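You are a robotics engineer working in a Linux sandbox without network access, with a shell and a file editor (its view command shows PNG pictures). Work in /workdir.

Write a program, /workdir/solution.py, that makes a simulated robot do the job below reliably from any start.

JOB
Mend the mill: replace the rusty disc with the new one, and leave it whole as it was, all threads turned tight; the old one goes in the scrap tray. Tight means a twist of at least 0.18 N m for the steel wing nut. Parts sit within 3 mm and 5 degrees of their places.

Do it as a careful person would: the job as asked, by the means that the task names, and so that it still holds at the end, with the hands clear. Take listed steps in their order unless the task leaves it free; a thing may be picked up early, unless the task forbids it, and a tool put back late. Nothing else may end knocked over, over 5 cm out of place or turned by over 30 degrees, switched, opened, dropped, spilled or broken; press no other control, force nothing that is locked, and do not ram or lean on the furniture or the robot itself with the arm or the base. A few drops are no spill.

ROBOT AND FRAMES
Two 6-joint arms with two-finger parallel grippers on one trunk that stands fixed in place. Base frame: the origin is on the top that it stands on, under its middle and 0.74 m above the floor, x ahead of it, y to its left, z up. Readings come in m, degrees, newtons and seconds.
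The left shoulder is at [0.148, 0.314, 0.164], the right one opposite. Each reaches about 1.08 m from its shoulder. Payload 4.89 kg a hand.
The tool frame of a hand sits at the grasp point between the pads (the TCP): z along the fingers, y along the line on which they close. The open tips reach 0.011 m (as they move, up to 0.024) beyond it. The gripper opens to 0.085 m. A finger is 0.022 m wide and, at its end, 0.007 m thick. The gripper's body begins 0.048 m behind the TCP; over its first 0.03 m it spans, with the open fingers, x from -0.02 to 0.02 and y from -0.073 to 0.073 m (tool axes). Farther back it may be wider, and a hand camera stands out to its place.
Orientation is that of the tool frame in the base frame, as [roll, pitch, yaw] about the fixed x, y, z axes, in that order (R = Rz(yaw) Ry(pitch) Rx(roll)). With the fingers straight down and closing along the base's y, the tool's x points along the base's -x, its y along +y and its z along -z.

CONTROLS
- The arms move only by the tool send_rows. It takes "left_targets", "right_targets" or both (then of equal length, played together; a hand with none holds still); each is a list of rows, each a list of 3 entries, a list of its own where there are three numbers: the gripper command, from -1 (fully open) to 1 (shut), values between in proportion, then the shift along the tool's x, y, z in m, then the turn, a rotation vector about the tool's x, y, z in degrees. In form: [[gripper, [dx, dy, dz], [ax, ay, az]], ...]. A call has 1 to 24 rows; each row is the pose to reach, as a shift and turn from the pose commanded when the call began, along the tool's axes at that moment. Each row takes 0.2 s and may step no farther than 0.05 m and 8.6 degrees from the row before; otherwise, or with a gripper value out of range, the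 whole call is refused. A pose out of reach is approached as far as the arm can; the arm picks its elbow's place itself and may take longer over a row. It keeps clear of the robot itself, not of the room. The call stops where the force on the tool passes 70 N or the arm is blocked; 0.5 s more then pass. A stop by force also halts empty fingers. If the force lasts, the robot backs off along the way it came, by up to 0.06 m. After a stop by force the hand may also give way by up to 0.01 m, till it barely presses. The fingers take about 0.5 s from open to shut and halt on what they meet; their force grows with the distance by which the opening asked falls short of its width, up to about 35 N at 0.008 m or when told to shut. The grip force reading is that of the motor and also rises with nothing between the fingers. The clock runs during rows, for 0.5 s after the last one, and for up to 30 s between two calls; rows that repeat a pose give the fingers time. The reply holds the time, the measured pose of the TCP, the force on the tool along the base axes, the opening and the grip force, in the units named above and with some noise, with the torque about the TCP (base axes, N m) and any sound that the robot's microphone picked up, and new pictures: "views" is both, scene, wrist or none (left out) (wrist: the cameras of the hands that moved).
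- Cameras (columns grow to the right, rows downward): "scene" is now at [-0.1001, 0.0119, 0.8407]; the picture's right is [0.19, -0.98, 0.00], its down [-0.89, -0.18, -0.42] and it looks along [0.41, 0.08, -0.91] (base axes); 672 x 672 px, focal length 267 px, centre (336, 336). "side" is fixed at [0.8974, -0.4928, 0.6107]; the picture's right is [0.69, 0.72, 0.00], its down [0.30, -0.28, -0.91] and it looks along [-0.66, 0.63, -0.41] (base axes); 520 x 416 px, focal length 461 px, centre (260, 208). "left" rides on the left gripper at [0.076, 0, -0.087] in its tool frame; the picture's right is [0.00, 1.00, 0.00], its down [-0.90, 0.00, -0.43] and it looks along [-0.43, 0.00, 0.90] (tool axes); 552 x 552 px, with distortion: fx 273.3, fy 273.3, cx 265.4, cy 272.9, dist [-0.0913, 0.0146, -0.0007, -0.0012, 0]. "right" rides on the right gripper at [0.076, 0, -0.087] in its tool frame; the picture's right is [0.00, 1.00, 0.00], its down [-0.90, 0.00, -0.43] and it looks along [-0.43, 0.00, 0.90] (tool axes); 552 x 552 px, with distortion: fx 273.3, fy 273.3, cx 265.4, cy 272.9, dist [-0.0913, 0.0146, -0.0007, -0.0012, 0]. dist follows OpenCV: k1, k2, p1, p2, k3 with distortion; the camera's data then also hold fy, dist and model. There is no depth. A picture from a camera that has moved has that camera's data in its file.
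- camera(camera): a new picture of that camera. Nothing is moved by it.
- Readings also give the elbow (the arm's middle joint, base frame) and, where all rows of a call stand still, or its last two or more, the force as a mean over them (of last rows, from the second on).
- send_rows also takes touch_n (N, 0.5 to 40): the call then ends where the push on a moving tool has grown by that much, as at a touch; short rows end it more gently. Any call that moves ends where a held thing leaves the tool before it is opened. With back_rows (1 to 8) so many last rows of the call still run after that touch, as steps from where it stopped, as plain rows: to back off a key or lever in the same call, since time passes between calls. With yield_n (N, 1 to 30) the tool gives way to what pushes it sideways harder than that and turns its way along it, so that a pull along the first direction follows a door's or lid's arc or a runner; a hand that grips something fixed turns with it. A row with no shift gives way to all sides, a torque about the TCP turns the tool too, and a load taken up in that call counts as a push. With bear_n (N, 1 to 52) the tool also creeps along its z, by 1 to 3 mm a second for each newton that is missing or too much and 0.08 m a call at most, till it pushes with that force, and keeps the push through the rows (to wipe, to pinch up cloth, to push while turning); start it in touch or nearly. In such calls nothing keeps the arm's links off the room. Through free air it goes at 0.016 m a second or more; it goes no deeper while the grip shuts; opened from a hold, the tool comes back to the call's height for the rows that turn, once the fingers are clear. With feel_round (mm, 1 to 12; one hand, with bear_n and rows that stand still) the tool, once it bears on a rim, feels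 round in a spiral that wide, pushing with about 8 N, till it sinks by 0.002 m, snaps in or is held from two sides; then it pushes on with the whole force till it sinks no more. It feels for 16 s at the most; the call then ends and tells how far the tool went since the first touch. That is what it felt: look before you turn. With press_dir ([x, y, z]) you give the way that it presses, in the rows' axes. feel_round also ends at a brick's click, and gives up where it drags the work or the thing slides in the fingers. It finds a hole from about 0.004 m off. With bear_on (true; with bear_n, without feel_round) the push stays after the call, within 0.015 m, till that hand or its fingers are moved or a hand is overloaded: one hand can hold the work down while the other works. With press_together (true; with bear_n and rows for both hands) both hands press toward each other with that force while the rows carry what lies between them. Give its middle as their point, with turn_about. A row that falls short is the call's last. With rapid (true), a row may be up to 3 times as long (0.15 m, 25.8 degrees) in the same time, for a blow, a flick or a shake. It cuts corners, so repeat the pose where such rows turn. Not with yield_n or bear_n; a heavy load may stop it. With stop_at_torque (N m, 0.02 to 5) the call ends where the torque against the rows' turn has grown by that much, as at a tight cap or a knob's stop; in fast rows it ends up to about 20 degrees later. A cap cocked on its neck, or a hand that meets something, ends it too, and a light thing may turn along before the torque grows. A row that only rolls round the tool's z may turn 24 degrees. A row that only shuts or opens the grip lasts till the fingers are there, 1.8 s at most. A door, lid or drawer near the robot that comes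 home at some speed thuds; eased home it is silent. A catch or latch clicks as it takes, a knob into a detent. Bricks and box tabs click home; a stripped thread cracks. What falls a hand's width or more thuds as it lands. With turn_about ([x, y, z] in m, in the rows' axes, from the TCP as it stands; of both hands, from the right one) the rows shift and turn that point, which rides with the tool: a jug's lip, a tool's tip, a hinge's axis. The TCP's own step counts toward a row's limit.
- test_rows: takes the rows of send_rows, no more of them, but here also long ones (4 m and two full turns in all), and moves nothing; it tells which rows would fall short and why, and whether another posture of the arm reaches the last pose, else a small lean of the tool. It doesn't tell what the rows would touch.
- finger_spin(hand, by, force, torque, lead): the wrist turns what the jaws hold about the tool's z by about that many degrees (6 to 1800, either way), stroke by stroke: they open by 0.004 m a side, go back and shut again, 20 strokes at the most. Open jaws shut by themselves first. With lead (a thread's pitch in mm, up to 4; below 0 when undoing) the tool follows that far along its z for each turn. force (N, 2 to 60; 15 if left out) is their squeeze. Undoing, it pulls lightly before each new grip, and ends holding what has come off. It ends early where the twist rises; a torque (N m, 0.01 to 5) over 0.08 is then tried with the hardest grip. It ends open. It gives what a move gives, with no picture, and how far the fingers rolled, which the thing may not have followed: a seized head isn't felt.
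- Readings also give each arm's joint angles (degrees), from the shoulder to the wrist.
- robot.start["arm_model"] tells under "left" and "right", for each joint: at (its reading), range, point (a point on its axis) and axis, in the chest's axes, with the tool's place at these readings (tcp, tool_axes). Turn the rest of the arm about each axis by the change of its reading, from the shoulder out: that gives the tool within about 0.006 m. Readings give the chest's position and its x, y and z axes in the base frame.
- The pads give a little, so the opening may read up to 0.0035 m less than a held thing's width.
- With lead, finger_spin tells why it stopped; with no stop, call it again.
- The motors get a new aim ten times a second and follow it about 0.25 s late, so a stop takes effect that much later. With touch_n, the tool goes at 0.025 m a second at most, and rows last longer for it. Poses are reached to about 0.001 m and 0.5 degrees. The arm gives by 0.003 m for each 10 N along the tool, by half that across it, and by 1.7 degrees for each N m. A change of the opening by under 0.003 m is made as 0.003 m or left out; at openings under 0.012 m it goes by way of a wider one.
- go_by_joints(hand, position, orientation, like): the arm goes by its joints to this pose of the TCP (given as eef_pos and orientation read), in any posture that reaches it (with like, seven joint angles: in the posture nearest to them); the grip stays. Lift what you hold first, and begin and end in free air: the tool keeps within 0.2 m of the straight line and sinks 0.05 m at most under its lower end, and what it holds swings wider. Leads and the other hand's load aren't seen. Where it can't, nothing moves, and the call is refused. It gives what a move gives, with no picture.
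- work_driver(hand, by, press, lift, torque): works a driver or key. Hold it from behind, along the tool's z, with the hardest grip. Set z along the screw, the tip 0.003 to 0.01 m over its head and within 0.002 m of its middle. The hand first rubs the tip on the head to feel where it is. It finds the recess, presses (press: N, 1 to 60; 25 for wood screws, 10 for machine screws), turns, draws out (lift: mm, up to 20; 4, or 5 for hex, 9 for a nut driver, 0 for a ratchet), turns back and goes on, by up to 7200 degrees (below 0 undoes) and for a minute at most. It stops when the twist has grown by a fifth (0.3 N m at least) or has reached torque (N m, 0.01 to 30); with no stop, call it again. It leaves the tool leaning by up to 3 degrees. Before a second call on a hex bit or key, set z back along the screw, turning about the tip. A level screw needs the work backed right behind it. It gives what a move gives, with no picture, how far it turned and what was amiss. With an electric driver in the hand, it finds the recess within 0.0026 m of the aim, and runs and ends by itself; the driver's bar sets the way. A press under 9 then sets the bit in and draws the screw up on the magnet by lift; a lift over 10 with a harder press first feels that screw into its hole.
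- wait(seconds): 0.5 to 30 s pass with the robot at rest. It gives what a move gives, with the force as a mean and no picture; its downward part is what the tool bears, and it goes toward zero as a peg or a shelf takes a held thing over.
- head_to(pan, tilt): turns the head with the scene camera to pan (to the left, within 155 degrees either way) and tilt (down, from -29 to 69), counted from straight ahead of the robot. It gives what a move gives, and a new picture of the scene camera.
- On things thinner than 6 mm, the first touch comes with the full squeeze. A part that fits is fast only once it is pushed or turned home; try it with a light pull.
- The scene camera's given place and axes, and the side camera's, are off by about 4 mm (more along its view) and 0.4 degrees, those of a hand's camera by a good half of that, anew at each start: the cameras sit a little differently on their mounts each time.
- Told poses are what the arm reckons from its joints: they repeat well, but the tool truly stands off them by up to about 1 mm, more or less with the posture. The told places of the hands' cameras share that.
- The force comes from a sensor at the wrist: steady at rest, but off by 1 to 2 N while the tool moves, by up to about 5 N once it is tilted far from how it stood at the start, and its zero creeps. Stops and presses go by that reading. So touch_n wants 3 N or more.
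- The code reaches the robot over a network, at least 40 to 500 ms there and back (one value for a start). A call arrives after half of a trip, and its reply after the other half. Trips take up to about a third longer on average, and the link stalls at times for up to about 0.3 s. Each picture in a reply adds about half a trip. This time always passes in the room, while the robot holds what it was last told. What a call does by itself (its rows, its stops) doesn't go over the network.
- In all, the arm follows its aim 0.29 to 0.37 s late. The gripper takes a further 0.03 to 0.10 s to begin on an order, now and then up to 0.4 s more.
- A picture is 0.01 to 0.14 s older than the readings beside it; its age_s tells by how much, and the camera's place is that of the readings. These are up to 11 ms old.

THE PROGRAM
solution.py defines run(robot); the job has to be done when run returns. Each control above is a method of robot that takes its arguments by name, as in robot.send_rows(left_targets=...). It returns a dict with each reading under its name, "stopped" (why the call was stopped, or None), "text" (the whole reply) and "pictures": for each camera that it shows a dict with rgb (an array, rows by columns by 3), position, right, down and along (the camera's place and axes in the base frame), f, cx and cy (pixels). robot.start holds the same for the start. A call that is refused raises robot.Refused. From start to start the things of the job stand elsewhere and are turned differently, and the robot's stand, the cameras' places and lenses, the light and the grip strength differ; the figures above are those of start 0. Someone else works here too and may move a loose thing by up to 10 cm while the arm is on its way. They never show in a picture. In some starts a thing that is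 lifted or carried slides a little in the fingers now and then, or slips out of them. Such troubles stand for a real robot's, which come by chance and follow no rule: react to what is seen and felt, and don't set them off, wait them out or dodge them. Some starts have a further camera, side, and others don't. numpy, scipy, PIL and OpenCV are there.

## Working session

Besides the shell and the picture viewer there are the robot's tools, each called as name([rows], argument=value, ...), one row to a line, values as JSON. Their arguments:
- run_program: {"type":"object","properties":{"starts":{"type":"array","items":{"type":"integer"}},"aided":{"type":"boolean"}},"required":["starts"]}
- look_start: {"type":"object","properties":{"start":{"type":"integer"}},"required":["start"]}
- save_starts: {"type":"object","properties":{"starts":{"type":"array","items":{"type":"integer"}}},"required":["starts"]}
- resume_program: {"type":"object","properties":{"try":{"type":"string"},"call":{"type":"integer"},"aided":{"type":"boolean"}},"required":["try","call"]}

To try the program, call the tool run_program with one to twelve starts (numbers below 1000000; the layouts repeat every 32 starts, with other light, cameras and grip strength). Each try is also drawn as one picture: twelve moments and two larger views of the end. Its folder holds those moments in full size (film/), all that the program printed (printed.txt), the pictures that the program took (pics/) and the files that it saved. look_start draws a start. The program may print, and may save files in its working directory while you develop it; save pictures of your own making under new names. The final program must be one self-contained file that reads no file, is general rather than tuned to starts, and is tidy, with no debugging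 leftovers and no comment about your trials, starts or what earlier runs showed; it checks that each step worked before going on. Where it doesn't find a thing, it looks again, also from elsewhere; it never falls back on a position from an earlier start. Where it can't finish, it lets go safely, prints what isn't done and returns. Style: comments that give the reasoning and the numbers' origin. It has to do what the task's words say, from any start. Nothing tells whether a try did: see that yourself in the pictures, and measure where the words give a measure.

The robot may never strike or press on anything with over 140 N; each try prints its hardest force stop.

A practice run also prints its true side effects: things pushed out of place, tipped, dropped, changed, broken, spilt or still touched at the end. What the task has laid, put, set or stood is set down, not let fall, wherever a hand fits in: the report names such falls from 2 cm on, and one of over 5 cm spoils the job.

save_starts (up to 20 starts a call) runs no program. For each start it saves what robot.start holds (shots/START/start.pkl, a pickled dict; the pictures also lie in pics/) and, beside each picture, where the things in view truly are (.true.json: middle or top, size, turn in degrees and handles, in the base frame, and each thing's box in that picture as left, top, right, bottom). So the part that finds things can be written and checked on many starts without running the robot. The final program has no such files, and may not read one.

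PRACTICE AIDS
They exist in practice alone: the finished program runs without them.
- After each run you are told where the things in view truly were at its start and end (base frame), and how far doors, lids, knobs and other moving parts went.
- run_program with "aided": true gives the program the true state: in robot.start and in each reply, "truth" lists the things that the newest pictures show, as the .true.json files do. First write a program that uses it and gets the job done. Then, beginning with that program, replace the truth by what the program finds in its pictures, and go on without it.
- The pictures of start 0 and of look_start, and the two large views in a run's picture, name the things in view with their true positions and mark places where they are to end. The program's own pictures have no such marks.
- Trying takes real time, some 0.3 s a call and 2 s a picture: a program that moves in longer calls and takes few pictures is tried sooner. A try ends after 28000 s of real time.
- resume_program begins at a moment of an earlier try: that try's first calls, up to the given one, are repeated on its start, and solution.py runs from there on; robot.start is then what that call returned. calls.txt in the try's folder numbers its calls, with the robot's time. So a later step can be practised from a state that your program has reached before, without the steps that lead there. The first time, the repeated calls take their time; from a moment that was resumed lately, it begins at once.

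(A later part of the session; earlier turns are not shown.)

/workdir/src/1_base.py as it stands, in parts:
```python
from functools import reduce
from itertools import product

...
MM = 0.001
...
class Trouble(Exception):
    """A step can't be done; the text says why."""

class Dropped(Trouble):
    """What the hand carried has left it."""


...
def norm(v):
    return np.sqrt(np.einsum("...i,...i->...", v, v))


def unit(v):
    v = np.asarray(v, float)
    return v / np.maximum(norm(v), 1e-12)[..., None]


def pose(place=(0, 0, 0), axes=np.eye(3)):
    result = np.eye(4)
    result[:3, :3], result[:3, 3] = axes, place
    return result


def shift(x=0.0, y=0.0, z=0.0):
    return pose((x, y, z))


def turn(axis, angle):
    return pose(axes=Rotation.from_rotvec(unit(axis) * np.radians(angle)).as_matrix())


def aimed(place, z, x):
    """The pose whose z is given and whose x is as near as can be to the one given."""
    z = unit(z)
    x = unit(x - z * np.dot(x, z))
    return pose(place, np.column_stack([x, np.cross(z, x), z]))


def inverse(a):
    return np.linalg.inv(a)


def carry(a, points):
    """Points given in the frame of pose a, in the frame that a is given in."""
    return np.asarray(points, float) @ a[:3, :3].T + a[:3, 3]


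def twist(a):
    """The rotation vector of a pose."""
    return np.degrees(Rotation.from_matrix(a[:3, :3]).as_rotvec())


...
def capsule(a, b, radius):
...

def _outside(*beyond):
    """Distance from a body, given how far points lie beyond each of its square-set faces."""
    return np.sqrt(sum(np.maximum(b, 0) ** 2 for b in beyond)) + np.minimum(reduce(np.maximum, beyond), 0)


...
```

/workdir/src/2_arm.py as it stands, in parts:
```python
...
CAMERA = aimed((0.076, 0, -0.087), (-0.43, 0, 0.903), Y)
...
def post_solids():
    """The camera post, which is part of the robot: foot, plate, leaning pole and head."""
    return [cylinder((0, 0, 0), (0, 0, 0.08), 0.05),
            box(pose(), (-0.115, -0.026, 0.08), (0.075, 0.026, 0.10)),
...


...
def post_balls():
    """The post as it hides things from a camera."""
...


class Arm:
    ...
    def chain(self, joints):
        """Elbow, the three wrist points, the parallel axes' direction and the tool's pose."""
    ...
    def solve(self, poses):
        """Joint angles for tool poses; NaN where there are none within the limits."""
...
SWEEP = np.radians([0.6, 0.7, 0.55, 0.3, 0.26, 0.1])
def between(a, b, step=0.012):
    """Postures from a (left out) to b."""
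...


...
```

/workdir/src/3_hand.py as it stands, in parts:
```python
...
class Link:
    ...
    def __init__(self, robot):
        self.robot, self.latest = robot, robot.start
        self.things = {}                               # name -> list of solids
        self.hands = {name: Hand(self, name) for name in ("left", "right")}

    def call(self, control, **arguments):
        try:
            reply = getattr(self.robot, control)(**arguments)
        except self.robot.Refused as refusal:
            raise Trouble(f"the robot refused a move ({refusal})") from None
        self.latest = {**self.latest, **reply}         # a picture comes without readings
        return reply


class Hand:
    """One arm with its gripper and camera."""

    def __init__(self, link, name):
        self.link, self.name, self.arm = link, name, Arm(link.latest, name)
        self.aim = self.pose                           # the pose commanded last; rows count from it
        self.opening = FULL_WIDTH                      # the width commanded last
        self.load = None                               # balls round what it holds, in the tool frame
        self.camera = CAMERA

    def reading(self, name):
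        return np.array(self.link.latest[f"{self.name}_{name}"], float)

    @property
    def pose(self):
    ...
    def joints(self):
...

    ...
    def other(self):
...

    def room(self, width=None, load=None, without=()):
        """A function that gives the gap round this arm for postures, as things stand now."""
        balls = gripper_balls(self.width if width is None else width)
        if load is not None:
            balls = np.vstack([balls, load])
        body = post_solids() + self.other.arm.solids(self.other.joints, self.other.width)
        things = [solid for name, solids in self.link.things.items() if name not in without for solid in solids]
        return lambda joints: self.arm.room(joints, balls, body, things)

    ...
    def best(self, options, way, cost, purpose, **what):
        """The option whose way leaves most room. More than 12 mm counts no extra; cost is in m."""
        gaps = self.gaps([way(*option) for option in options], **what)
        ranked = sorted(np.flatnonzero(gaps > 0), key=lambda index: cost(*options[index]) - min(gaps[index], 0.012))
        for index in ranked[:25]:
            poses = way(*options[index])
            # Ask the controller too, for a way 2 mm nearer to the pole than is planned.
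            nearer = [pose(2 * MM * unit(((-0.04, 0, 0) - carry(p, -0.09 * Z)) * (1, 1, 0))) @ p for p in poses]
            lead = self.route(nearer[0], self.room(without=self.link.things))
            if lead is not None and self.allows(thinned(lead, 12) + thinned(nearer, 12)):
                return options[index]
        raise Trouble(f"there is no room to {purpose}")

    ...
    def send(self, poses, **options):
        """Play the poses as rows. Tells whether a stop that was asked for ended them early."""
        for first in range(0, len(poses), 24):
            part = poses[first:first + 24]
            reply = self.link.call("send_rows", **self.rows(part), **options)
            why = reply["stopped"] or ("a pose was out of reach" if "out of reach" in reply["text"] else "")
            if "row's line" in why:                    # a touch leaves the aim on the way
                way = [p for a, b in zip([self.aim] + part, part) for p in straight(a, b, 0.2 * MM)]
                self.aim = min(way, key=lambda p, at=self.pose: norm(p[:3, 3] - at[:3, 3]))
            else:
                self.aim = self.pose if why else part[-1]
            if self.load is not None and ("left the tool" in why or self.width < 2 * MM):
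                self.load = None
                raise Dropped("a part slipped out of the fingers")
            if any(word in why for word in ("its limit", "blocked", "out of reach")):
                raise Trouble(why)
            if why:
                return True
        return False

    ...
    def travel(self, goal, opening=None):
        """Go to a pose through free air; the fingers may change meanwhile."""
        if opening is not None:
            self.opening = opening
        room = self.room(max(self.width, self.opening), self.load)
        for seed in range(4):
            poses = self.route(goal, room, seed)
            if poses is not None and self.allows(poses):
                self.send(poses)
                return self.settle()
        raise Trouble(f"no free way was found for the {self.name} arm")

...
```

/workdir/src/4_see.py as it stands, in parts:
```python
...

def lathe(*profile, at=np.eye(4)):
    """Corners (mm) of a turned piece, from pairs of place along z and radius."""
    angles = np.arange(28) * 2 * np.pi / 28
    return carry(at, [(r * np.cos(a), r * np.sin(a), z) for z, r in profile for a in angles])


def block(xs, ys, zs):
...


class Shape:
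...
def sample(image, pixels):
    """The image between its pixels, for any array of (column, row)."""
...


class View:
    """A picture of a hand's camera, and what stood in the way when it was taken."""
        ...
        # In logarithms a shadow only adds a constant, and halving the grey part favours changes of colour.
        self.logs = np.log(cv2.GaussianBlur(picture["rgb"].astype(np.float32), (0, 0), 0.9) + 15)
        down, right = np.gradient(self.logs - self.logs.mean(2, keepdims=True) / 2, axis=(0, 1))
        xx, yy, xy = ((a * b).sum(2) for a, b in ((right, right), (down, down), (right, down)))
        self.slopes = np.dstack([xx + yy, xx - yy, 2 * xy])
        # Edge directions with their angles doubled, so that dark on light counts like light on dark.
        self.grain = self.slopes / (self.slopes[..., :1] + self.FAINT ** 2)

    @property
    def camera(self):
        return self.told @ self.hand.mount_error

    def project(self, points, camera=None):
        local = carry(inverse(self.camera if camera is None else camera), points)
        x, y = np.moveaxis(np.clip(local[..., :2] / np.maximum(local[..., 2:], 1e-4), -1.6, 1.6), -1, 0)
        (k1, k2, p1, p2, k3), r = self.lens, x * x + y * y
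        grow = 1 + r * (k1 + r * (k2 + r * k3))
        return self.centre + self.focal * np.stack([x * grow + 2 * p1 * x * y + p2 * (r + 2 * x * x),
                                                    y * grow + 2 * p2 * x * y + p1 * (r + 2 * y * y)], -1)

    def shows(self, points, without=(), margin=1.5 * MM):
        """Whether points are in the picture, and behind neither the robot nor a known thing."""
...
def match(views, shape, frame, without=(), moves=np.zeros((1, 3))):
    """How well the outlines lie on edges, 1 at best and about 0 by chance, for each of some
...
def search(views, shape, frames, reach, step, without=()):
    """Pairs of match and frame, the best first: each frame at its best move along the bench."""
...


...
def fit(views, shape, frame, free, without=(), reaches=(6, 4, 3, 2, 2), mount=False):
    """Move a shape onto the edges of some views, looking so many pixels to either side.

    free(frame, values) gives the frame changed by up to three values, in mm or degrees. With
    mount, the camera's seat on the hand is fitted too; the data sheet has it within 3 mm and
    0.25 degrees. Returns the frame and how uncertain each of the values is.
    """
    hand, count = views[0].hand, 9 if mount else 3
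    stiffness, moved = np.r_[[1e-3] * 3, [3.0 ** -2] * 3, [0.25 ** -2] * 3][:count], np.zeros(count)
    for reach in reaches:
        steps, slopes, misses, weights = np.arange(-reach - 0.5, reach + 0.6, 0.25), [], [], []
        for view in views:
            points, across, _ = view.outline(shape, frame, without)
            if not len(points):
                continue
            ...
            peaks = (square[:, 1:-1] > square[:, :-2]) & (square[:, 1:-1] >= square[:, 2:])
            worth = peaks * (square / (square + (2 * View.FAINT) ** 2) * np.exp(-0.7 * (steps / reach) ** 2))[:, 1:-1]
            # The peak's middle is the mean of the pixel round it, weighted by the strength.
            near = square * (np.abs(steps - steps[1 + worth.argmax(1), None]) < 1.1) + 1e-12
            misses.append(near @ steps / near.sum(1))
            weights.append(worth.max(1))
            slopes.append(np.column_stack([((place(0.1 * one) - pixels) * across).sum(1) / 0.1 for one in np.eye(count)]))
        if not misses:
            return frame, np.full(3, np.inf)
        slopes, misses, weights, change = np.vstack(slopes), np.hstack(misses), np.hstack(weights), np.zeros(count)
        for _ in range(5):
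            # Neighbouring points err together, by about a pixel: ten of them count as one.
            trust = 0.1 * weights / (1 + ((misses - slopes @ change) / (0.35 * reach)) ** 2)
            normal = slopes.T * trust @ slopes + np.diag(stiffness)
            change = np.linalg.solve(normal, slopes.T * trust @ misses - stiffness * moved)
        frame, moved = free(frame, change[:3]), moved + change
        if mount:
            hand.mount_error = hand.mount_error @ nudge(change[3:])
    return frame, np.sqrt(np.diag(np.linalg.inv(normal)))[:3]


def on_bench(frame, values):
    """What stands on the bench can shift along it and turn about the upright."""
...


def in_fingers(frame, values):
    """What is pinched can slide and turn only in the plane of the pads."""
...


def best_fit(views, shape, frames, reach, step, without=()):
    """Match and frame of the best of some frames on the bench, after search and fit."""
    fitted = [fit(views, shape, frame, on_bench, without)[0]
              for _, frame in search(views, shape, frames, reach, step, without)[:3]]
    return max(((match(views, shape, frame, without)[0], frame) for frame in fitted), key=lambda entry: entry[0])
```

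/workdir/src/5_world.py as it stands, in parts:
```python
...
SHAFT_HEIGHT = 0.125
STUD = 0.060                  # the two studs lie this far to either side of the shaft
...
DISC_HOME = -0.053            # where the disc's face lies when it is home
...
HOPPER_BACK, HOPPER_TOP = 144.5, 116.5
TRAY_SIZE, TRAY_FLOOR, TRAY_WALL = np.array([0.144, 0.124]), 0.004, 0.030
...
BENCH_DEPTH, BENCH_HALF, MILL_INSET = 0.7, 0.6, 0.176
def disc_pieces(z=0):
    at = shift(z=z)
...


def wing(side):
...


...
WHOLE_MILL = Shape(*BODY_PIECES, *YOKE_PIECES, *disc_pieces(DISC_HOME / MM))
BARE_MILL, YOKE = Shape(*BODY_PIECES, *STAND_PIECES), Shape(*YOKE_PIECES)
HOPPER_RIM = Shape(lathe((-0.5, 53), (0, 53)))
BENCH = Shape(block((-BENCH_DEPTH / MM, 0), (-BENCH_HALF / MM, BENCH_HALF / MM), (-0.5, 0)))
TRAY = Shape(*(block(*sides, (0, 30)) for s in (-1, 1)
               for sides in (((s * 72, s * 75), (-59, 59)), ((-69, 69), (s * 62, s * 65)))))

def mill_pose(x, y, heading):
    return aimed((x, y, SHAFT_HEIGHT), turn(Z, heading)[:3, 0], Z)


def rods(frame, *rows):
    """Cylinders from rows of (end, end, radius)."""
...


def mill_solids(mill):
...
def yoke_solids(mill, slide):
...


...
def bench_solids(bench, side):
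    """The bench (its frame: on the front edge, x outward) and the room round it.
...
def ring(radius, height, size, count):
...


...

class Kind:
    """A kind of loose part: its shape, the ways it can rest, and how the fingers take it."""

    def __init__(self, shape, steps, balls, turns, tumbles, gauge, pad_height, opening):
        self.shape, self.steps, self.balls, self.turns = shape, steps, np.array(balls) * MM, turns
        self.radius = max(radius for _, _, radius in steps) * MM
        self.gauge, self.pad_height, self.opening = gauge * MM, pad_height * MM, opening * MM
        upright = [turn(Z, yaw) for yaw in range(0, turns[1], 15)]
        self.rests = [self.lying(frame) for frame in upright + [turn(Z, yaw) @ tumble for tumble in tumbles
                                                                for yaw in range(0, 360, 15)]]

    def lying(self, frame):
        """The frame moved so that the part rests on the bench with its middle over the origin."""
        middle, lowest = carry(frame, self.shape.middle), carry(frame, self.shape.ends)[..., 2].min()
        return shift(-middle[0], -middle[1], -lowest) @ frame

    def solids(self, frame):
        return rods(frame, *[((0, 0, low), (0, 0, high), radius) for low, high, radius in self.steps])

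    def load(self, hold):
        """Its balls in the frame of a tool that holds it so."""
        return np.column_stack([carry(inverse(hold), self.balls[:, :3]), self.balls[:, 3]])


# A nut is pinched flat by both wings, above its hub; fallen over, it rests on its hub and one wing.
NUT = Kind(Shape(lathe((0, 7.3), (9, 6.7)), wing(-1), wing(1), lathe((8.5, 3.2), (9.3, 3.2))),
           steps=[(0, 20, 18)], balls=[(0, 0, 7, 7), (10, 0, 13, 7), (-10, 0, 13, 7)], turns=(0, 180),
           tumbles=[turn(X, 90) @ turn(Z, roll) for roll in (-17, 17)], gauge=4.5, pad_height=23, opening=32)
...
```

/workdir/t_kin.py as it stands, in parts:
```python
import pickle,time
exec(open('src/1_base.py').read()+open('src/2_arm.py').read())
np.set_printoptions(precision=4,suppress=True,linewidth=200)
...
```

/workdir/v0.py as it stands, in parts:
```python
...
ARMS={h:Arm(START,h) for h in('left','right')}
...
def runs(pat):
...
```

View /tmp/s.png

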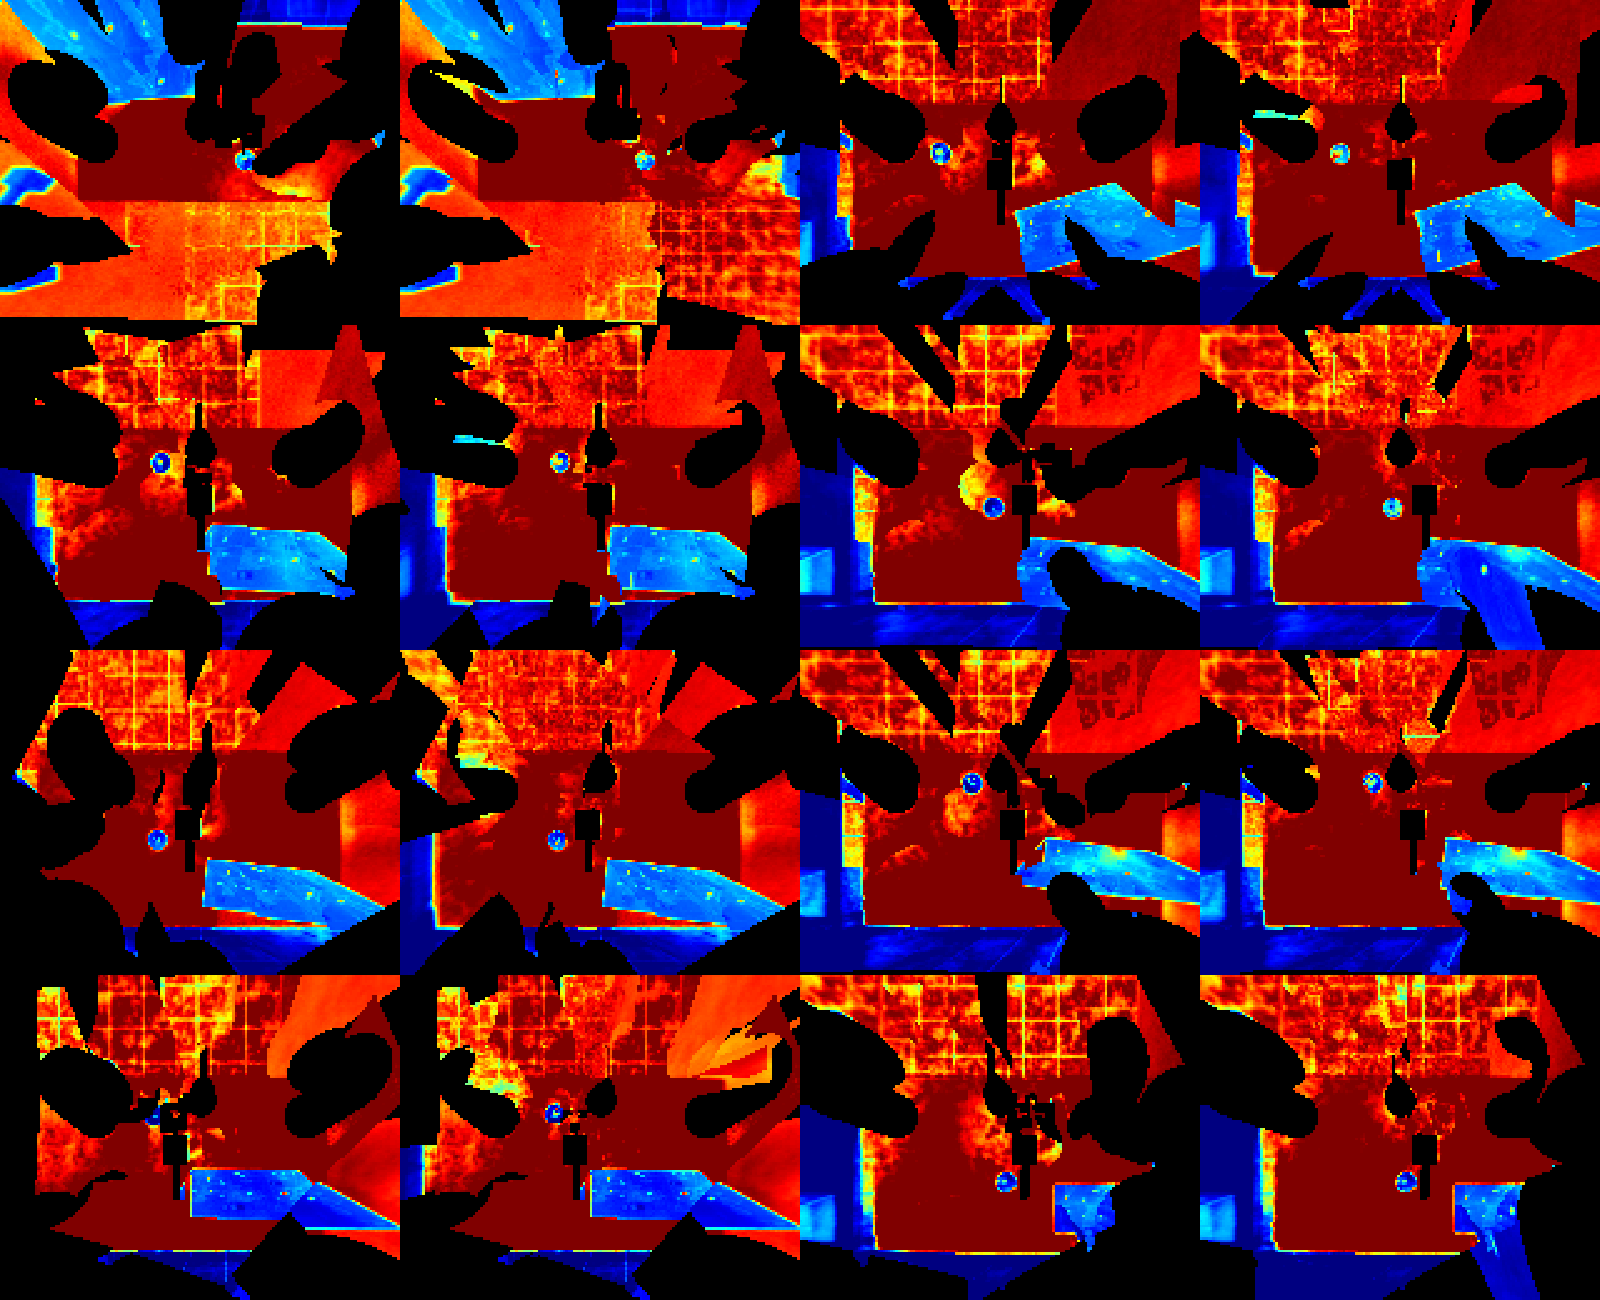

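```bash
cd /workdir && cat > src/6_eyes.py <<'E'
# ---------------------------------------------------------------- looking
# Only the hands' cameras are used: the others may be blocked, and can't come near enough.

CELL = 0.005                  # the bench is mapped in squares of this size
TALL = 0.28                   # the leaflet is the tallest thing on it, with 0.265


def disk(size):
    return cv2.getStructuringElement(cv2.MORPH_ELLIPSE, (2 * round(size / CELL / 2) + 1,) * 2)


class Eyes:
    def __init__(self, link):
        self.link = link
        self.hand = self.mill = self.bench = None
        self.views = []                                # those of the survey

    def shoot(self, hand):
        picture = self.link.call("camera", camera=hand.name)["pictures"][hand.name]
        robot = np.vstack([post_balls(), *(h.arm.balls(h.joints, h.width) for h in self.link.hands.values())])
        return View(hand, picture, robot, self.link.shapes)

    def glance(self, hand, point):
        """Look towards a point from high up, in a room not known yet: the shoulder doesn't turn."""
        now = hand.joints
        postures = np.array(list(product([now[0]], [np.clip(now[1], -8, 4)], range(45, 96, 10), range(0, 181, 15),
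                                         range(30, 151, 15), range(-165, 166, 15))), float)
        cameras = hand.arm.tools(postures) @ CAMERA
        place, sight = cameras[:, :3, 3], (cameras @ turn(X, 11))[:, :3, 2]
        cost = (2 * norm(unit(point - place) - sight) + 2 * abs(place[:, 2] - 0.62)
                + norm((place - point)[:, :2]) + 0.2 * norm((postures - now) * SWEEP))
        room = hand.room()
        for goal in postures[np.argsort(cost)[:300]]:
            if (room(between(now, goal, 0.03)) > min(0.03, room(now)[0] - 0.003)).all():
                with suppress(NoRoom):
                    hand.travel(hand.arm.tools(goal)[0])
                    break
        self.views.append(self.shoot(hand))

    def look(self, point, distance, others=(), without=()):
        """A view of a point, with a clear line of sight and unlike some other views.

        The point is put 10 degrees above the picture's middle, as the fingers fill the bottom.
        """
        hand = self.hand
        cameras = np.array([pose(point) @ turn(Z, side) @ turn(Y, 180 + slant) @ turn(Z, roll) @ shift(z=-distance) @ turn(X, -10)
                            for slant, side in [(0, 0), *product((20, 38, 55), range(0, 360, 45))]
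                            for roll in range(0, 360, 30)])
        cameras = cameras[(cameras @ inverse(CAMERA))[:, 2, 3] > 0.08]     # above parts not found yet
        tools, parts = cameras @ inverse(CAMERA), np.linspace(0.15, 1, 18)
        sights = point + (cameras[:, None, :3, 3] - point) * parts[:, None]
        solids = post_solids() + hand.other.solids + self.link.solids(without=("room", *without))
        clear = (np.min([solid(sights) for solid in solids], 0) / (parts * distance)).min(1)
        cost = (0.1 * np.maximum(0.2 - clear, 0) + 0.006 * (1 + cameras[:, 2, 2])
                + 0.004 * np.nan_to_num(norm((hand.arm.solve(tools) - hand.joints) * SWEEP)))
        for view in others:
            cost += 0.01 * np.maximum(1 - norm(twist(inverse(view.told) @ cameras)) / 120, 0)
            cost += 0.01 * np.maximum(1 - norm(cameras[:, :3, 2] - view.told[:3, 2]) / 0.6, 0)
        best, = hand.best([(index,) for index in range(len(tools))], lambda index: [tools[index]],
                          lambda index: cost[index], "look", width=max(hand.width, hand.opening))
        hand.travel(tools[best])
        return self.shoot(hand)

    def look_round(self, point, distance, count, without=()):
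        views = []
        for _ in range(count):
            views.append(self.look(point, distance, views, without))
        return views

    # ---- the first survey

    def survey(self):
        """Find the mill and map its bench; choose the working hand and park the other one."""
        link = self.link
        feet = np.array([hand.arm.shoulder for hand in link.hands.values()])
        # Until it has been seen, all that is low counts as taken, but for the shoulders' own room.
        link.things["clutter"] = [lambda p: np.maximum(p[..., 2] - 0.3, 0.32 - norm((p[..., None, :] - feet)[..., :2]).min(-1))]
        for ahead, aside in ((0.12, 0.08), (0.25, 0.25), (0.1, -0.2), (0.45, 0)):
            for hand, foot in zip(link.hands.values(), feet):
                self.glance(hand, np.array([ahead, np.sign(foot[1]) * aside, 0]))
            quality, mill = self.spot_mill(feet)
            if quality > 0.3:
                break
        else:
            raise Trouble("the mill wasn't found")
        self.set_mill(mill, aimed(carry(mill, (-SHAFT_HEIGHT, 0, MILL_INSET)), Z, mill[:3, 2]))

        # The arm on the emptier half of the bench does the work.
        crowd = self.map_bench()
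        side = 1 if crowd[:, :crowd.shape[1] // 2].sum() > crowd[:, crowd.shape[1] // 2:].sum() else -1
        self.hand = max(link.hands.values(), key=lambda hand: side * hand.arm.shoulder @ self.bench[:3, 1])
        link.things["room"] = bench_solids(self.bench, side)
        self.park(self.hand.other)

        self.views.append(self.look(carry(self.bench, (-0.15, side * 0.17, 0)), 0.45))
        close = self.look_round(carry(mill, (0, 0, -0.03)), 0.22, 4, without=("mill", "yoke", "rusty disc"))
        self.views += close
        own = list(link.shapes)
        _, mill = search(close, WHOLE_MILL, [on_bench(mill, (0, 0, yaw)) for yaw in range(-8, 9, 2)], 0.016, 0.002, own)[0]
        mill = fit(close, WHOLE_MILL, mill, on_bench, own, reaches=(10, 8, 6, 4, 3, 2, 2, 2), mount=True)
        if match(close, WHOLE_MILL, mill, own)[0] < 0.35:
            raise Trouble("the mill wasn't made out from near")
        self.set_mill(mill, aimed(carry(mill, (-SHAFT_HEIGHT, 0, MILL_INSET)), Z, mill[:3, 2]))
        moves = np.arange(-0.06, 0.06, MM)[:, None] * mill[:3, 2]
        self.bench = pose(moves[match(self.views[-5:], BENCH, self.bench, moves=moves).argmax()]) @ self.bench
        link.things["room"] = bench_solids(self.bench, side)
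        self.map_bench()
        return close

    def spot_mill(self, feet):
        """Match and pose of the mill in far views: first its hopper's rim, then the way it faces."""
        tiles = [shift(x, y, SHAFT_HEIGHT + HOPPER_TOP * MM) for x in np.arange(-0.4, 0.7, 0.08) for y in np.arange(-0.6, 0.61, 0.08)
                 if norm(feet[:, :2] - (x, y)).min() > 0.15]
        whole = list(self.link.shapes)
        return max((best_fit(self.views, WHOLE_MILL, [mill_pose(*rim[:2, 3], heading) @ shift(z=HOPPER_BACK * MM)
                                                      for heading in range(0, 360, 4)], 0.008, 0.002, whole)
                    for _, rim in search(self.views, HOPPER_RIM, tiles, 0.04, 0.004)[:3]), key=lambda entry: entry[0])

    def set_mill(self, mill, bench):
        self.mill, self.bench = mill, bench
        self.link.record("mill", BARE_MILL, mill, mill_solids(mill))
        self.link.record("yoke", YOKE, mill, yoke_solids(mill, 0))
        DISC.record(self.link, "rusty disc", mill @ shift(z=DISC_HOME))

    def cells(self):
        xs, ys = np.arange(CELL / 2 - BENCH_DEPTH, 0, CELL), np.arange(CELL / 2 - BENCH_HALF, BENCH_HALF, CELL)
        return carry(self.bench, block(xs, ys, [0])).reshape(len(xs), len(ys), 3)

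    def map_bench(self):
        """Take what is wider than a loose part and wasn't seen to be bare for a tall obstacle.

        Bench and tray have far more red than blue, even in shadow; paper and steel have under
        half of that. Returns where something other than the yellow bench was seen.
        """
        cells = self.cells()
        seen, low, bare = np.zeros((3, *cells.shape[:2]), bool)
        for view in self.views:
            shown = view.shows(cells.reshape(-1, 3), margin=0.008).reshape(seen.shape)
            if shown.mean() > 0.05:
                logs = sample(view.logs, view.project(cells))
                tints = logs[..., :2] - logs[..., 2:]
                warm = tints > (0.62, 0.45) * np.percentile(tints[shown], 70, axis=0)
                seen, low, bare = seen | shown, low | shown & warm[..., 0], bare | shown & warm[..., 1]
        known = [capsule(*carry(self.mill, [(-SHAFT_HEIGHT, 0, z) for z in (-0.3, 0.03)]), 0.1), capsule(0 * Z, 0 * Z, 0.12),
                 *(capsule(*[hand.arm.shoulder * (1, 1, 0)] * 2, 0.3) for hand in self.link.hands.values())]
        taken = (~low & (seen | np.all([solid(cells) > 0 for solid in known], 0))).astype(np.uint8)
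        # Closing fills in where the bench shows through the open ends of the leaflet's tent.
        taken = cv2.morphologyEx(cv2.morphologyEx(taken, cv2.MORPH_OPEN, disk(0.11)), cv2.MORPH_CLOSE, disk(0.12))
        apart = np.float32(ndimage.distance_transform_edt(1 - taken) * CELL - 0.025 if taken.any() else taken + 1)
        back, corner = inverse(self.bench), np.array([-BENCH_HALF, -BENCH_DEPTH])

        def clutter(points):
            flat = carry(back, points)[..., 1::-1] - corner
            inside = np.clip(flat, 0, (2 * BENCH_HALF, BENCH_DEPTH))
            return outside(sample(apart, inside / CELL) + norm(flat - inside), points[..., 2] - TALL)
        self.link.things["clutter"] = [clutter]
        return seen & ~bare

    def park(self, hand):
        """Stand an arm upright, its shoulder's housing towards the front edge."""
        postures = [([swing, lean, 30, 120, 125, 90],) for swing in range(-90, 121, 15) for lean in (0, -15)]
        posture, = hand.best(postures, hand.arm.tools,
                             lambda joints: 1e-5 * abs(joints[1]) - 0.01 * hand.arm.chain(joints)[1][0] @ self.bench[:3, 0],
                             "park the idle arm", width=hand.width)
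        hand.travel(hand.arm.tools(posture)[0])

    # ---- loose things

    def in_tray(self, point):
        return "tray" in self.link.shapes and (abs(carry(inverse(self.link.frame("tray")), point)[:2]) < TRAY_SIZE / 2).all()

    def resting(self, views, name, kind, point, reach):
        """Match and frame of a thing that rests in some way within reach of a point."""
        ground = pose((*point[:2], TRAY_FLOOR * self.in_tray(point)))
        quality, frame = best_fit(views, kind.shape, [ground @ rest for rest in kind.rests], reach, reach / 12)
        return quality * (kind is not DISC or rusty(views, frame) == (name == "rusty disc")), frame

    def spot(self, view, name, kind):
        """The best guess at a thing in one view: tried where the bench shows edges that nothing known explains."""
        cells, size = self.cells()[1:-1, 1:-1] + 0.01 * Z, round(2 * kind.radius / CELL)
        shown = view.shows(cells.reshape(-1, 3), margin=0.004).reshape(cells.shape[:2])
        edges = cv2.blur(np.float32(view.grain[..., 0] > 0.7), (3, 3))
        busy = sample(edges, view.project(cells)) * shown * (self.link.things["clutter"][0](cells) > -0.015)
        busy = ndimage.gaussian_filter(busy, size / 3, mode="constant")
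        peaks = (busy == ndimage.maximum_filter(busy, size)) & (busy > 0.02)
        return max((self.resting([view], name, kind, point, 0.008 + kind.radius / 2)
                    for point in cells[peaks][np.argsort(-busy[peaks])[:6]]), key=lambda entry: entry[0], default=(0, None))

    def tour(self, near):
        """Views of the bench, at first round a point and then farther afield, each place twice."""
        places = sorted(carry(self.bench, block((-0.13, -0.38), (-0.32, -0.11, 0.11, 0.32), [0])), key=lambda p: norm(p - near))
        seen = [[] for _ in range(len(places) + 1)]
        for index in (0, 0, 0, *range(1, len(seen)), 0, *range(1, len(seen))):
            with suppress(NoRoom):
                seen[index].append(self.look([near, *places][index], 0.38 if index else 0.3, seen[index]))
                yield seen[index][-1]

    def find(self, name, kind, views=()):
        """Find a loose thing, put it on record and give its frame.

        It is looked for where it is on record, then in the views given, then on a tour that
        begins there or else under the hand.
        """
        distance, near = 0.18 + kind.radius, self.hand.pose[:3, 3] * (1, 1, 0)
        if name in self.link.shapes:
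            frame = self.link.frame(name)
            near = carry(frame, kind.shape.middle)
            views = [self.look(near, distance, without=[name])]
            seen = fit(views, kind.shape, frame, on_bench, [name])
            # A part that hasn't moved is known better from where the fingers left it.
            if (match(views, kind.shape, seen, [name])[0] > SURE and norm(seen[:3, 3] - frame[:3, 3]) < 2.5 * MM
                    and norm(twist(inverse(frame) @ seen)) < 10):
                return frame
            self.link.forget(name)
        for view in chain(views, self.tour(near)):
            quality, frame = self.spot(view, name, kind)
            if quality > SURE:
                point = carry(frame, kind.shape.middle)
                quality, frame = self.resting(self.look_round(point, distance, 2), name, kind, point, 0.012)
                if quality > SURE:
                    kind.record(self.link, name, frame)
                    return frame
        raise Trouble(f"the {name} can't be found")

    # ---- parts in the fingers and on the mill

    def held_disc(self, hold):
        """The hold as it really is on a disc that should be held so; None if that can't be seen."""
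        views, tool = [self.shoot(self.hand)], self.hand.pose
        frames = [in_fingers(tool @ inverse(hold), values) for values in product(*[range(-12, 13, 4)] * 2, range(-16, 17, 8))]
        scores = [match(views, DISC.shape, frame)[0] for frame in frames]
        frames = [fit(views, DISC.shape, frames[index], in_fingers, reaches=(8, 6, 4, 3, 2, 2)) for index in np.argsort(scores)[-4:]]
        frame = max(frames, key=lambda frame: match(views, DISC.shape, frame)[0])
        return inverse(frame) @ tool if match(views, DISC.shape, frame)[0] > SURE else None

    def nut_on(self, views, side):
        """How far out the nut is on a stud and how its wings stand; None where there is no nut."""
        outs, own = np.arange(0, 13) * MM, [f"nut {side}"]
        angles, stud = range(-90, 90, 10), self.mill @ shift(y=side * STUD)
        scores = np.array([match(views, NUT.shape, stud @ turn(Z, angle), own, outs[:, None] * stud[:3, 2]) for angle in angles])
        angle, out = np.unravel_index(scores.argmax(), scores.shape)
        return (outs[out], angles[angle]) if scores.max() > SURE else None


def rusty(views, frame):
    """Whether a disc's hub and plate are red rather than grey or, by mirroring the bench, yellow."""
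    points = carry(frame, np.array(ring(28, 9, 0, 16) + ring(10, 42, 0, 16))[:, :3] * MM)
    logs = np.vstack([sample(view.logs, view.project(points)) for view in views])
    return np.median(logs[:, 0] - logs[:, 1]) > 0.45


E
python3 - <<'E'
import re
def sub(f,a,b,n=1):
    s=open(f).read();assert a in s,(f,a);open(f,'w').write(s.replace(a,b) if n==0 else s.replace(a,b,n))
sub('src/1_base.py',"from functools import reduce\nfrom itertools import product","from contextlib import suppress\nfrom functools import reduce\nfrom itertools import chain, product")
sub('src/1_base.py','''class Dropped(Trouble):
    """What the hand carried has left it."""
''','''class NoRoom(Trouble):
    """No pose or way keeps clear of everything. Nothing has moved."""


class Mishap(Trouble):
    """A step went wrong in a way that a new look and a new try may mend."""
''')
sub('src/1_base.py',"_outside","outside",0)
sub('src/1_base.py','''    """The rotation vector of a pose."""
    return np.degrees(Rotation.from_matrix(a[:3, :3]).as_rotvec())''','''    """The rotation vector of a pose, or of each of many."""
    return np.degrees(Rotation.from_matrix(a[..., :3, :3]).as_rotvec())''')
sub('src/3_hand.py','''        self.things = {}                               # name -> list of solids
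''','''        self.things = {}                               # name -> solids, to keep clear of
        self.shapes = {}                               # name -> shape and frame, for what pictures show
''')
sub('src/3_hand.py','''        return reply


class Hand''','''        return reply

    def record(self, name, shape, frame, solids):
        self.things[name], self.shapes[name] = solids, (shape, frame)

    def forget(self, name):
        self.things.pop(name, None)
        self.shapes.pop(name, None)

    def frame(self, name):
        return self.shapes[name][1]

    def solids(self, without=()):
        return [solid for name, solids in self.things.items() if name not in without for solid in solids]


class Hand''')
sub('src/3_hand.py',"        self.camera = CAMERA\n","        self.mount_error = np.eye(4)                   # how the camera sits off its told place\n")
sub('src/3_hand.py','''    def room(self, width=None''','''    @property
    def solids(self):
        return self.arm.solids(self.joints, self.width)

    def room(self, width=None''')
sub('src/3_hand.py','''        body = post_solids() + self.other.arm.solids(self.other.joints, self.other.width)
        things = [solid for name, solids in self.link.things.items() if name not in without for solid in solids]
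''','''        body, things = post_solids() + self.other.solids, self.link.solids(without)
''')
sub('src/3_hand.py','raise Trouble(f"there is no room to {purpose}")','raise NoRoom(f"there is no room to {purpose}")')
sub('src/3_hand.py','raise Trouble(f"no free way was found','raise NoRoom(f"no free way was found')
sub('src/3_hand.py','raise Dropped("a part slipped','raise Mishap("a part slipped')
sub('src/4_see.py','''    0.25 degrees. Returns the frame and how uncertain each of the values is.
''','''    0.25 degrees.
''')
sub('src/4_see.py',"            return frame, np.full(3, np.inf)\n","            break\n")
sub('src/4_see.py',"    return frame, np.sqrt(np.diag(np.linalg.inv(normal)))[:3]\n","    return frame\n")
sub('src/4_see.py',"fit(views, shape, frame, on_bench, without)[0]\n","fit(views, shape, frame, on_bench, without)\n")
sub('src/4_see.py',"def lathe(","SURE = 0.3                    # a match (see there) that chance doesn't give\n\n\ndef lathe(")
s=open('src/5_world.py').read()
a=s.index("class Kind:");b=s.index("    def load(self, hold)")
s=s[:a]+'''class Kind:
    """A kind of loose thing: its shape, and the ways it can rest with its middle over the origin."""

    def __init__(self, shape, radius, solids, period, tumbles=()):
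        self.shape, self.radius, self.solids = shape, radius * MM, solids
        step = min(15, 360 // radius)                  # degrees; its rim moves by 6 mm for each
        frames = [turn(Z, yaw) for yaw in range(0, period, step)]
        frames += [turn(Z, yaw) @ tumble for tumble in tumbles for yaw in range(0, 360, step)]
        self.rests = [pose(carry(frame, shape.middle) * (-1, -1, 0)) @ self.grounded(frame) for frame in frames]

    def grounded(self, frame):
        return shift(z=-carry(frame, self.shape.ends)[..., 2].min()) @ frame

    def record(self, link, name, frame):
        link.record(name, self.shape, frame, self.solids(frame))


class Part(Kind):
    """A kind of thing that the fingers take, about a gauge thick where they pinch it."""

    def __init__(self, shape, steps, period, tumbles, balls, gauge, pad_height, opening):
        super().__init__(shape, steps[0][2], lambda frame: rods(frame, *[((0, 0, a), (0, 0, b), r) for a, b, r in steps]),
                         period, tumbles)
        self.balls, self.turns = np.array(balls) * MM, range(0, 360, max(period, 15))
        self.gauge, self.pad_height, self.opening = gauge * MM, pad_height * MM, opening * MM

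'''+s[b:s.index("# A nut is pinched flat")]+'''TRAY = Kind(Shape(*(block(*sides, (0, 30)) for s in (-1, 1)
                    for sides in (((s * 72, s * 75), (-59, 59)), ((-69, 69), (s * 62, s * 65))))),
            radius=90, solids=tray_solids, period=180)
# A nut is pinched flat by both wings, above its hub; fallen over, it rests on its hub and one wing.
NUT = Part(Shape(lathe((0, 7.3), (9, 6.7)), wing(-1), wing(1), lathe((8.5, 3.2), (9.3, 3.2))),
           steps=[(0, 20, 18)], period=180, tumbles=[turn(X, 90) @ turn(Z, roll) for roll in (-17, 17)],
           balls=[(0, 0, 7, 7), (10, 0, 13, 7), (-10, 0, 13, 7)], gauge=4.5, pad_height=23, opening=32)
# A disc is pinched by its hub; fallen over, it rests on its rim and the hub's end.
DISC = Part(Shape(*disc_pieces(), lathe((41.5, 6.3), (42.3, 6.3))),
            steps=[(0, 10, 42), (10, 42, 14)], period=1, tumbles=[turn(Y, 127.5)],
            balls=ring(37, 5, 5.5, 20) + ring(22, 6, 6, 8) + [(0, 0, 29, 14)], gauge=27.5, pad_height=26.5, opening=40)


'''
a=s.index("TRAY = Shape(");b=s.index("def mill_pose")
s=s[:a]+"\n\n"+s[b:]
open('src/5_world.py','w').write(s)
E
cat > v6.py <<'E'
from v0 import *
class L(Link):
    def __init__(s): s.things={};s.hands={h:types.SimpleNamespace(arm=a) for h,a in ARMS.items()}
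def setup(S,shapes):
    link=L();link.shapes=shapes;e=Eyes(link);e.views=[s['view'] for s in S if s['tag']=='glance']
    feet=np.array([a.shoulder for a in ARMS.values()])
    q,mill=e.spot_mill(feet);e.set_mill(mill,aimed(carry(mill,(-SHAFT_HEIGHT,0,MILL_INSET)),Z,mill[:3,2]))
    crowd=e.map_bench();c=crowd[:,:120].sum()//4,crowd[:,120:].sum()//4
    close=[s['view'] for s in S if s['tag']=='mill'];e.views+=[s['view'] for s in S if s['tag']=='over']+close;own=list(shapes)
    _,mill=search(close,WHOLE_MILL,[on_bench(mill,(0,0,yaw)) for yaw in range(-8,9,2)],0.016,0.002,own)[0]
    mill=fit(close,WHOLE_MILL,mill,on_bench,own,reaches=(10,8,6,4,3,2,2,2),mount=True)
    e.set_mill(mill,aimed(carry(mill,(-SHAFT_HEIGHT,0,MILL_INSET)),Z,mill[:3,2]))
    moves=np.arange(-.06,.06,MM)[:,None]*mill[:3,2];m=match(e.views[-5:],BENCH,e.bench,moves=moves);e.bench=pose(moves[m.argmax()])@e.bench
    e.map_bench();return e,close,'coarse %.2f crowd %s fine %.2f edge %.1f(%.2f)'%(q,np.array(c),match(close,WHOLE_MILL,mill,own)[0],e.bench[0,3]*1e3,m.max())
if __name__=='__main__':
  for name,S,mill,shapes in runs(sys.argv[1]):
    if len(S)<7: continue
    t=time.time();e,close,txt=setup(S,shapes);d=inverse(mill)@e.mill
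    print(name,txt,np.array([d[2,3]*1e3,d[1,3]*1e3,twist(d)[0]]).round(1),[e.nut_on(close,k) for k in(-1,1)],'%.0fs'%(time.time()-t))
    for k in(-1,1): NUT.record(e.link,f'nut {k}',e.mill@shift(y=k*STUD))
    for nm,kind,tn in(('new disc',DISC,'new disc'),('tray',TRAY,'nix scrap')):
        T=S[0]['all'][tn];c=np.array(T.get('centre') or T['top']);t=time.time();r=''
        for v in e.views:
            q,f=e.spot(v,nm,kind);r+=' %.2f/%.0f'%(q,norm((carry(f,kind.shape.middle)-c)[:2])*1e3) if q else ' -'
        print('    ',nm,r,'%.0fs'%(time.time()-t),flush=True)
E
(OMP_NUM_THREADS=1 python3 v6.py '030_start1*' > /tmp/a.txt 2>&1 &  OMP_NUM_THREADS=1 python3 v6.py '030_start[02348]' > /tmp/b.txt 2>&1; wait); cat /tmp/a.txt /tmp/b.txt | sed 's/np.float64//g'
```

```text
030_start1 coarse 0.53 crowd [1461   58] fine 0.60 edge -93.9(0.84) [-0.1 -0.1  0.2] [((0.0), 0), ((0.0), 0)] 5s
     new disc  0.71/24 0.74/7 0.78/1 0.82/2 0.51/1 0.77/2 0.70/4 7s
     tray  0.68/4 0.65/3 0.38/37 0.61/2 0.67/3 0.41/2 0.53/493 11s
030_start11 coarse 0.50 crowd [1485  127] fine 0.56 edge -94.5(0.76) [ 0.5  0.1 -0.2] [((0.0), 0), ((0.0), 0)] 5s
     new disc  0.80/27 0.87/5 0.77/1 0.78/1 0.79/1 0.80/2 0.73/1 7s
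     tray  0.75/3 0.66/2 0.36/2 0.65/2 0.59/2 0.30/16 0.32/416 11s
030_start13 coarse 0.46 crowd [862 119] fine 0.59 edge -93.7(0.75) [-0.3 -0.7 -0.1] [((0.0), 0), ((0.0), 0)] 5s
     new disc  0.43/326 0.87/6 0.71/2 0.77/7 0.42/298 0.74/25 0.70/3 6s
     tray  0.29/522 0.51/5 0.24/68 0.74/1 0.45/28 0.64/2 0.38/6 10s
030_start17 coarse 0.55 crowd [1276   51] fine 0.63 edge -93.7(0.79) [-0.3  0.6 -0.1] [((0.0), 0), ((0.0), 0)] 5s
     new disc  0.79/4 0.84/7 0.68/2 0.70/2 0.40/317 0.63/312 0.63/326 7s
     tray  0.76/2 0.60/1 0.76/3 0.67/2 0.63/2 0.21/786 0.54/524 9s
030_start19 coarse 0.36 crowd [1086  114] fine 0.35 edge -91.6(0.76) [-3.4 -1.9  0.4] [None, None] 5s
     new disc  0.60/6 0.75/14 0.72/5 0.81/4 0.77/3 0.79/3 0.45/5 7s
     tray  0.36/26 0.45/635 0.24/322 0.70/6 0.57/4 0.61/3 0.56/5 11s
030_start0 coarse 0.46 crowd [1250   54] fine 0.55 edge 295.9(0.74) [ 0.9 -1.4  0.1] [((0.0), 0), ((0.0), 0)] 5s
     new disc  0.60/506 0.69/6 0.74/2 0.56/2 0.69/2 0.74/3 0.47/239 7s
     tray  0.67/10 0.76/4 0.40/20 0.72/3 0.31/414 0.20/6 0.36/767 11s
030_start2 coarse 0.42 crowd [1314   60] fine 0.60 edge -94.6(0.76) [ 0.6 -0.1 -0.1] [((0.0), 0), ((0.0), 0)] 5s
     new disc  0.44/608 0.82/5 0.56/577 0.78/2 0.62/563 0.81/1 0.38/326 7s
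     tray  0.78/6 0.75/3 0.20/318 0.59/11 0.44/21 0.09/279 0.24/738 10s
030_start3 coarse 0.51 crowd [613  70] fine 0.57 edge -95.1(0.76) [0.1 0.  0.1] [((0.0), 0), ((0.0), 0)] 5s
     new disc  0.79/18 0.82/1 0.67/2 0.33/31 0.36/427 0.36/477 0.74/1 7s
     tray  0.29/499 0.69/2 0.20/742 0.68/3 0.45/16 0.70/3 0.48/571 10s
030_start4 coarse 0.51 crowd [1243   61] fine 0.62 edge -91.1(0.76) [-0.9 -0.  -0.1] [((0.0), 0), ((0.0), 0)] 5s
     new disc  0.80/9 0.77/5 0.65/618 0.76/2 0.70/609 0.31/133 0.59/269 7s
     tray  0.70/1 0.67/6 0.76/2 0.38/2 0.40/28 0.29/470 0.26/819 9s
030_start8 coarse 0.47 crowd [1240   64] fine 0.59 edge -93.4(0.76) [-0.6  0.7 -0.2] [((0.0), 0), ((0.001), 0)] 5s
     new disc  0.45/251 0.78/6 0.69/4 0.64/1 0.37/405 0.31/179 0.70/1 7s
     tray  0.69/2 0.64/4 0.62/2 0.52/5 0.38/459 0.31/374 0.17/673 10s
```

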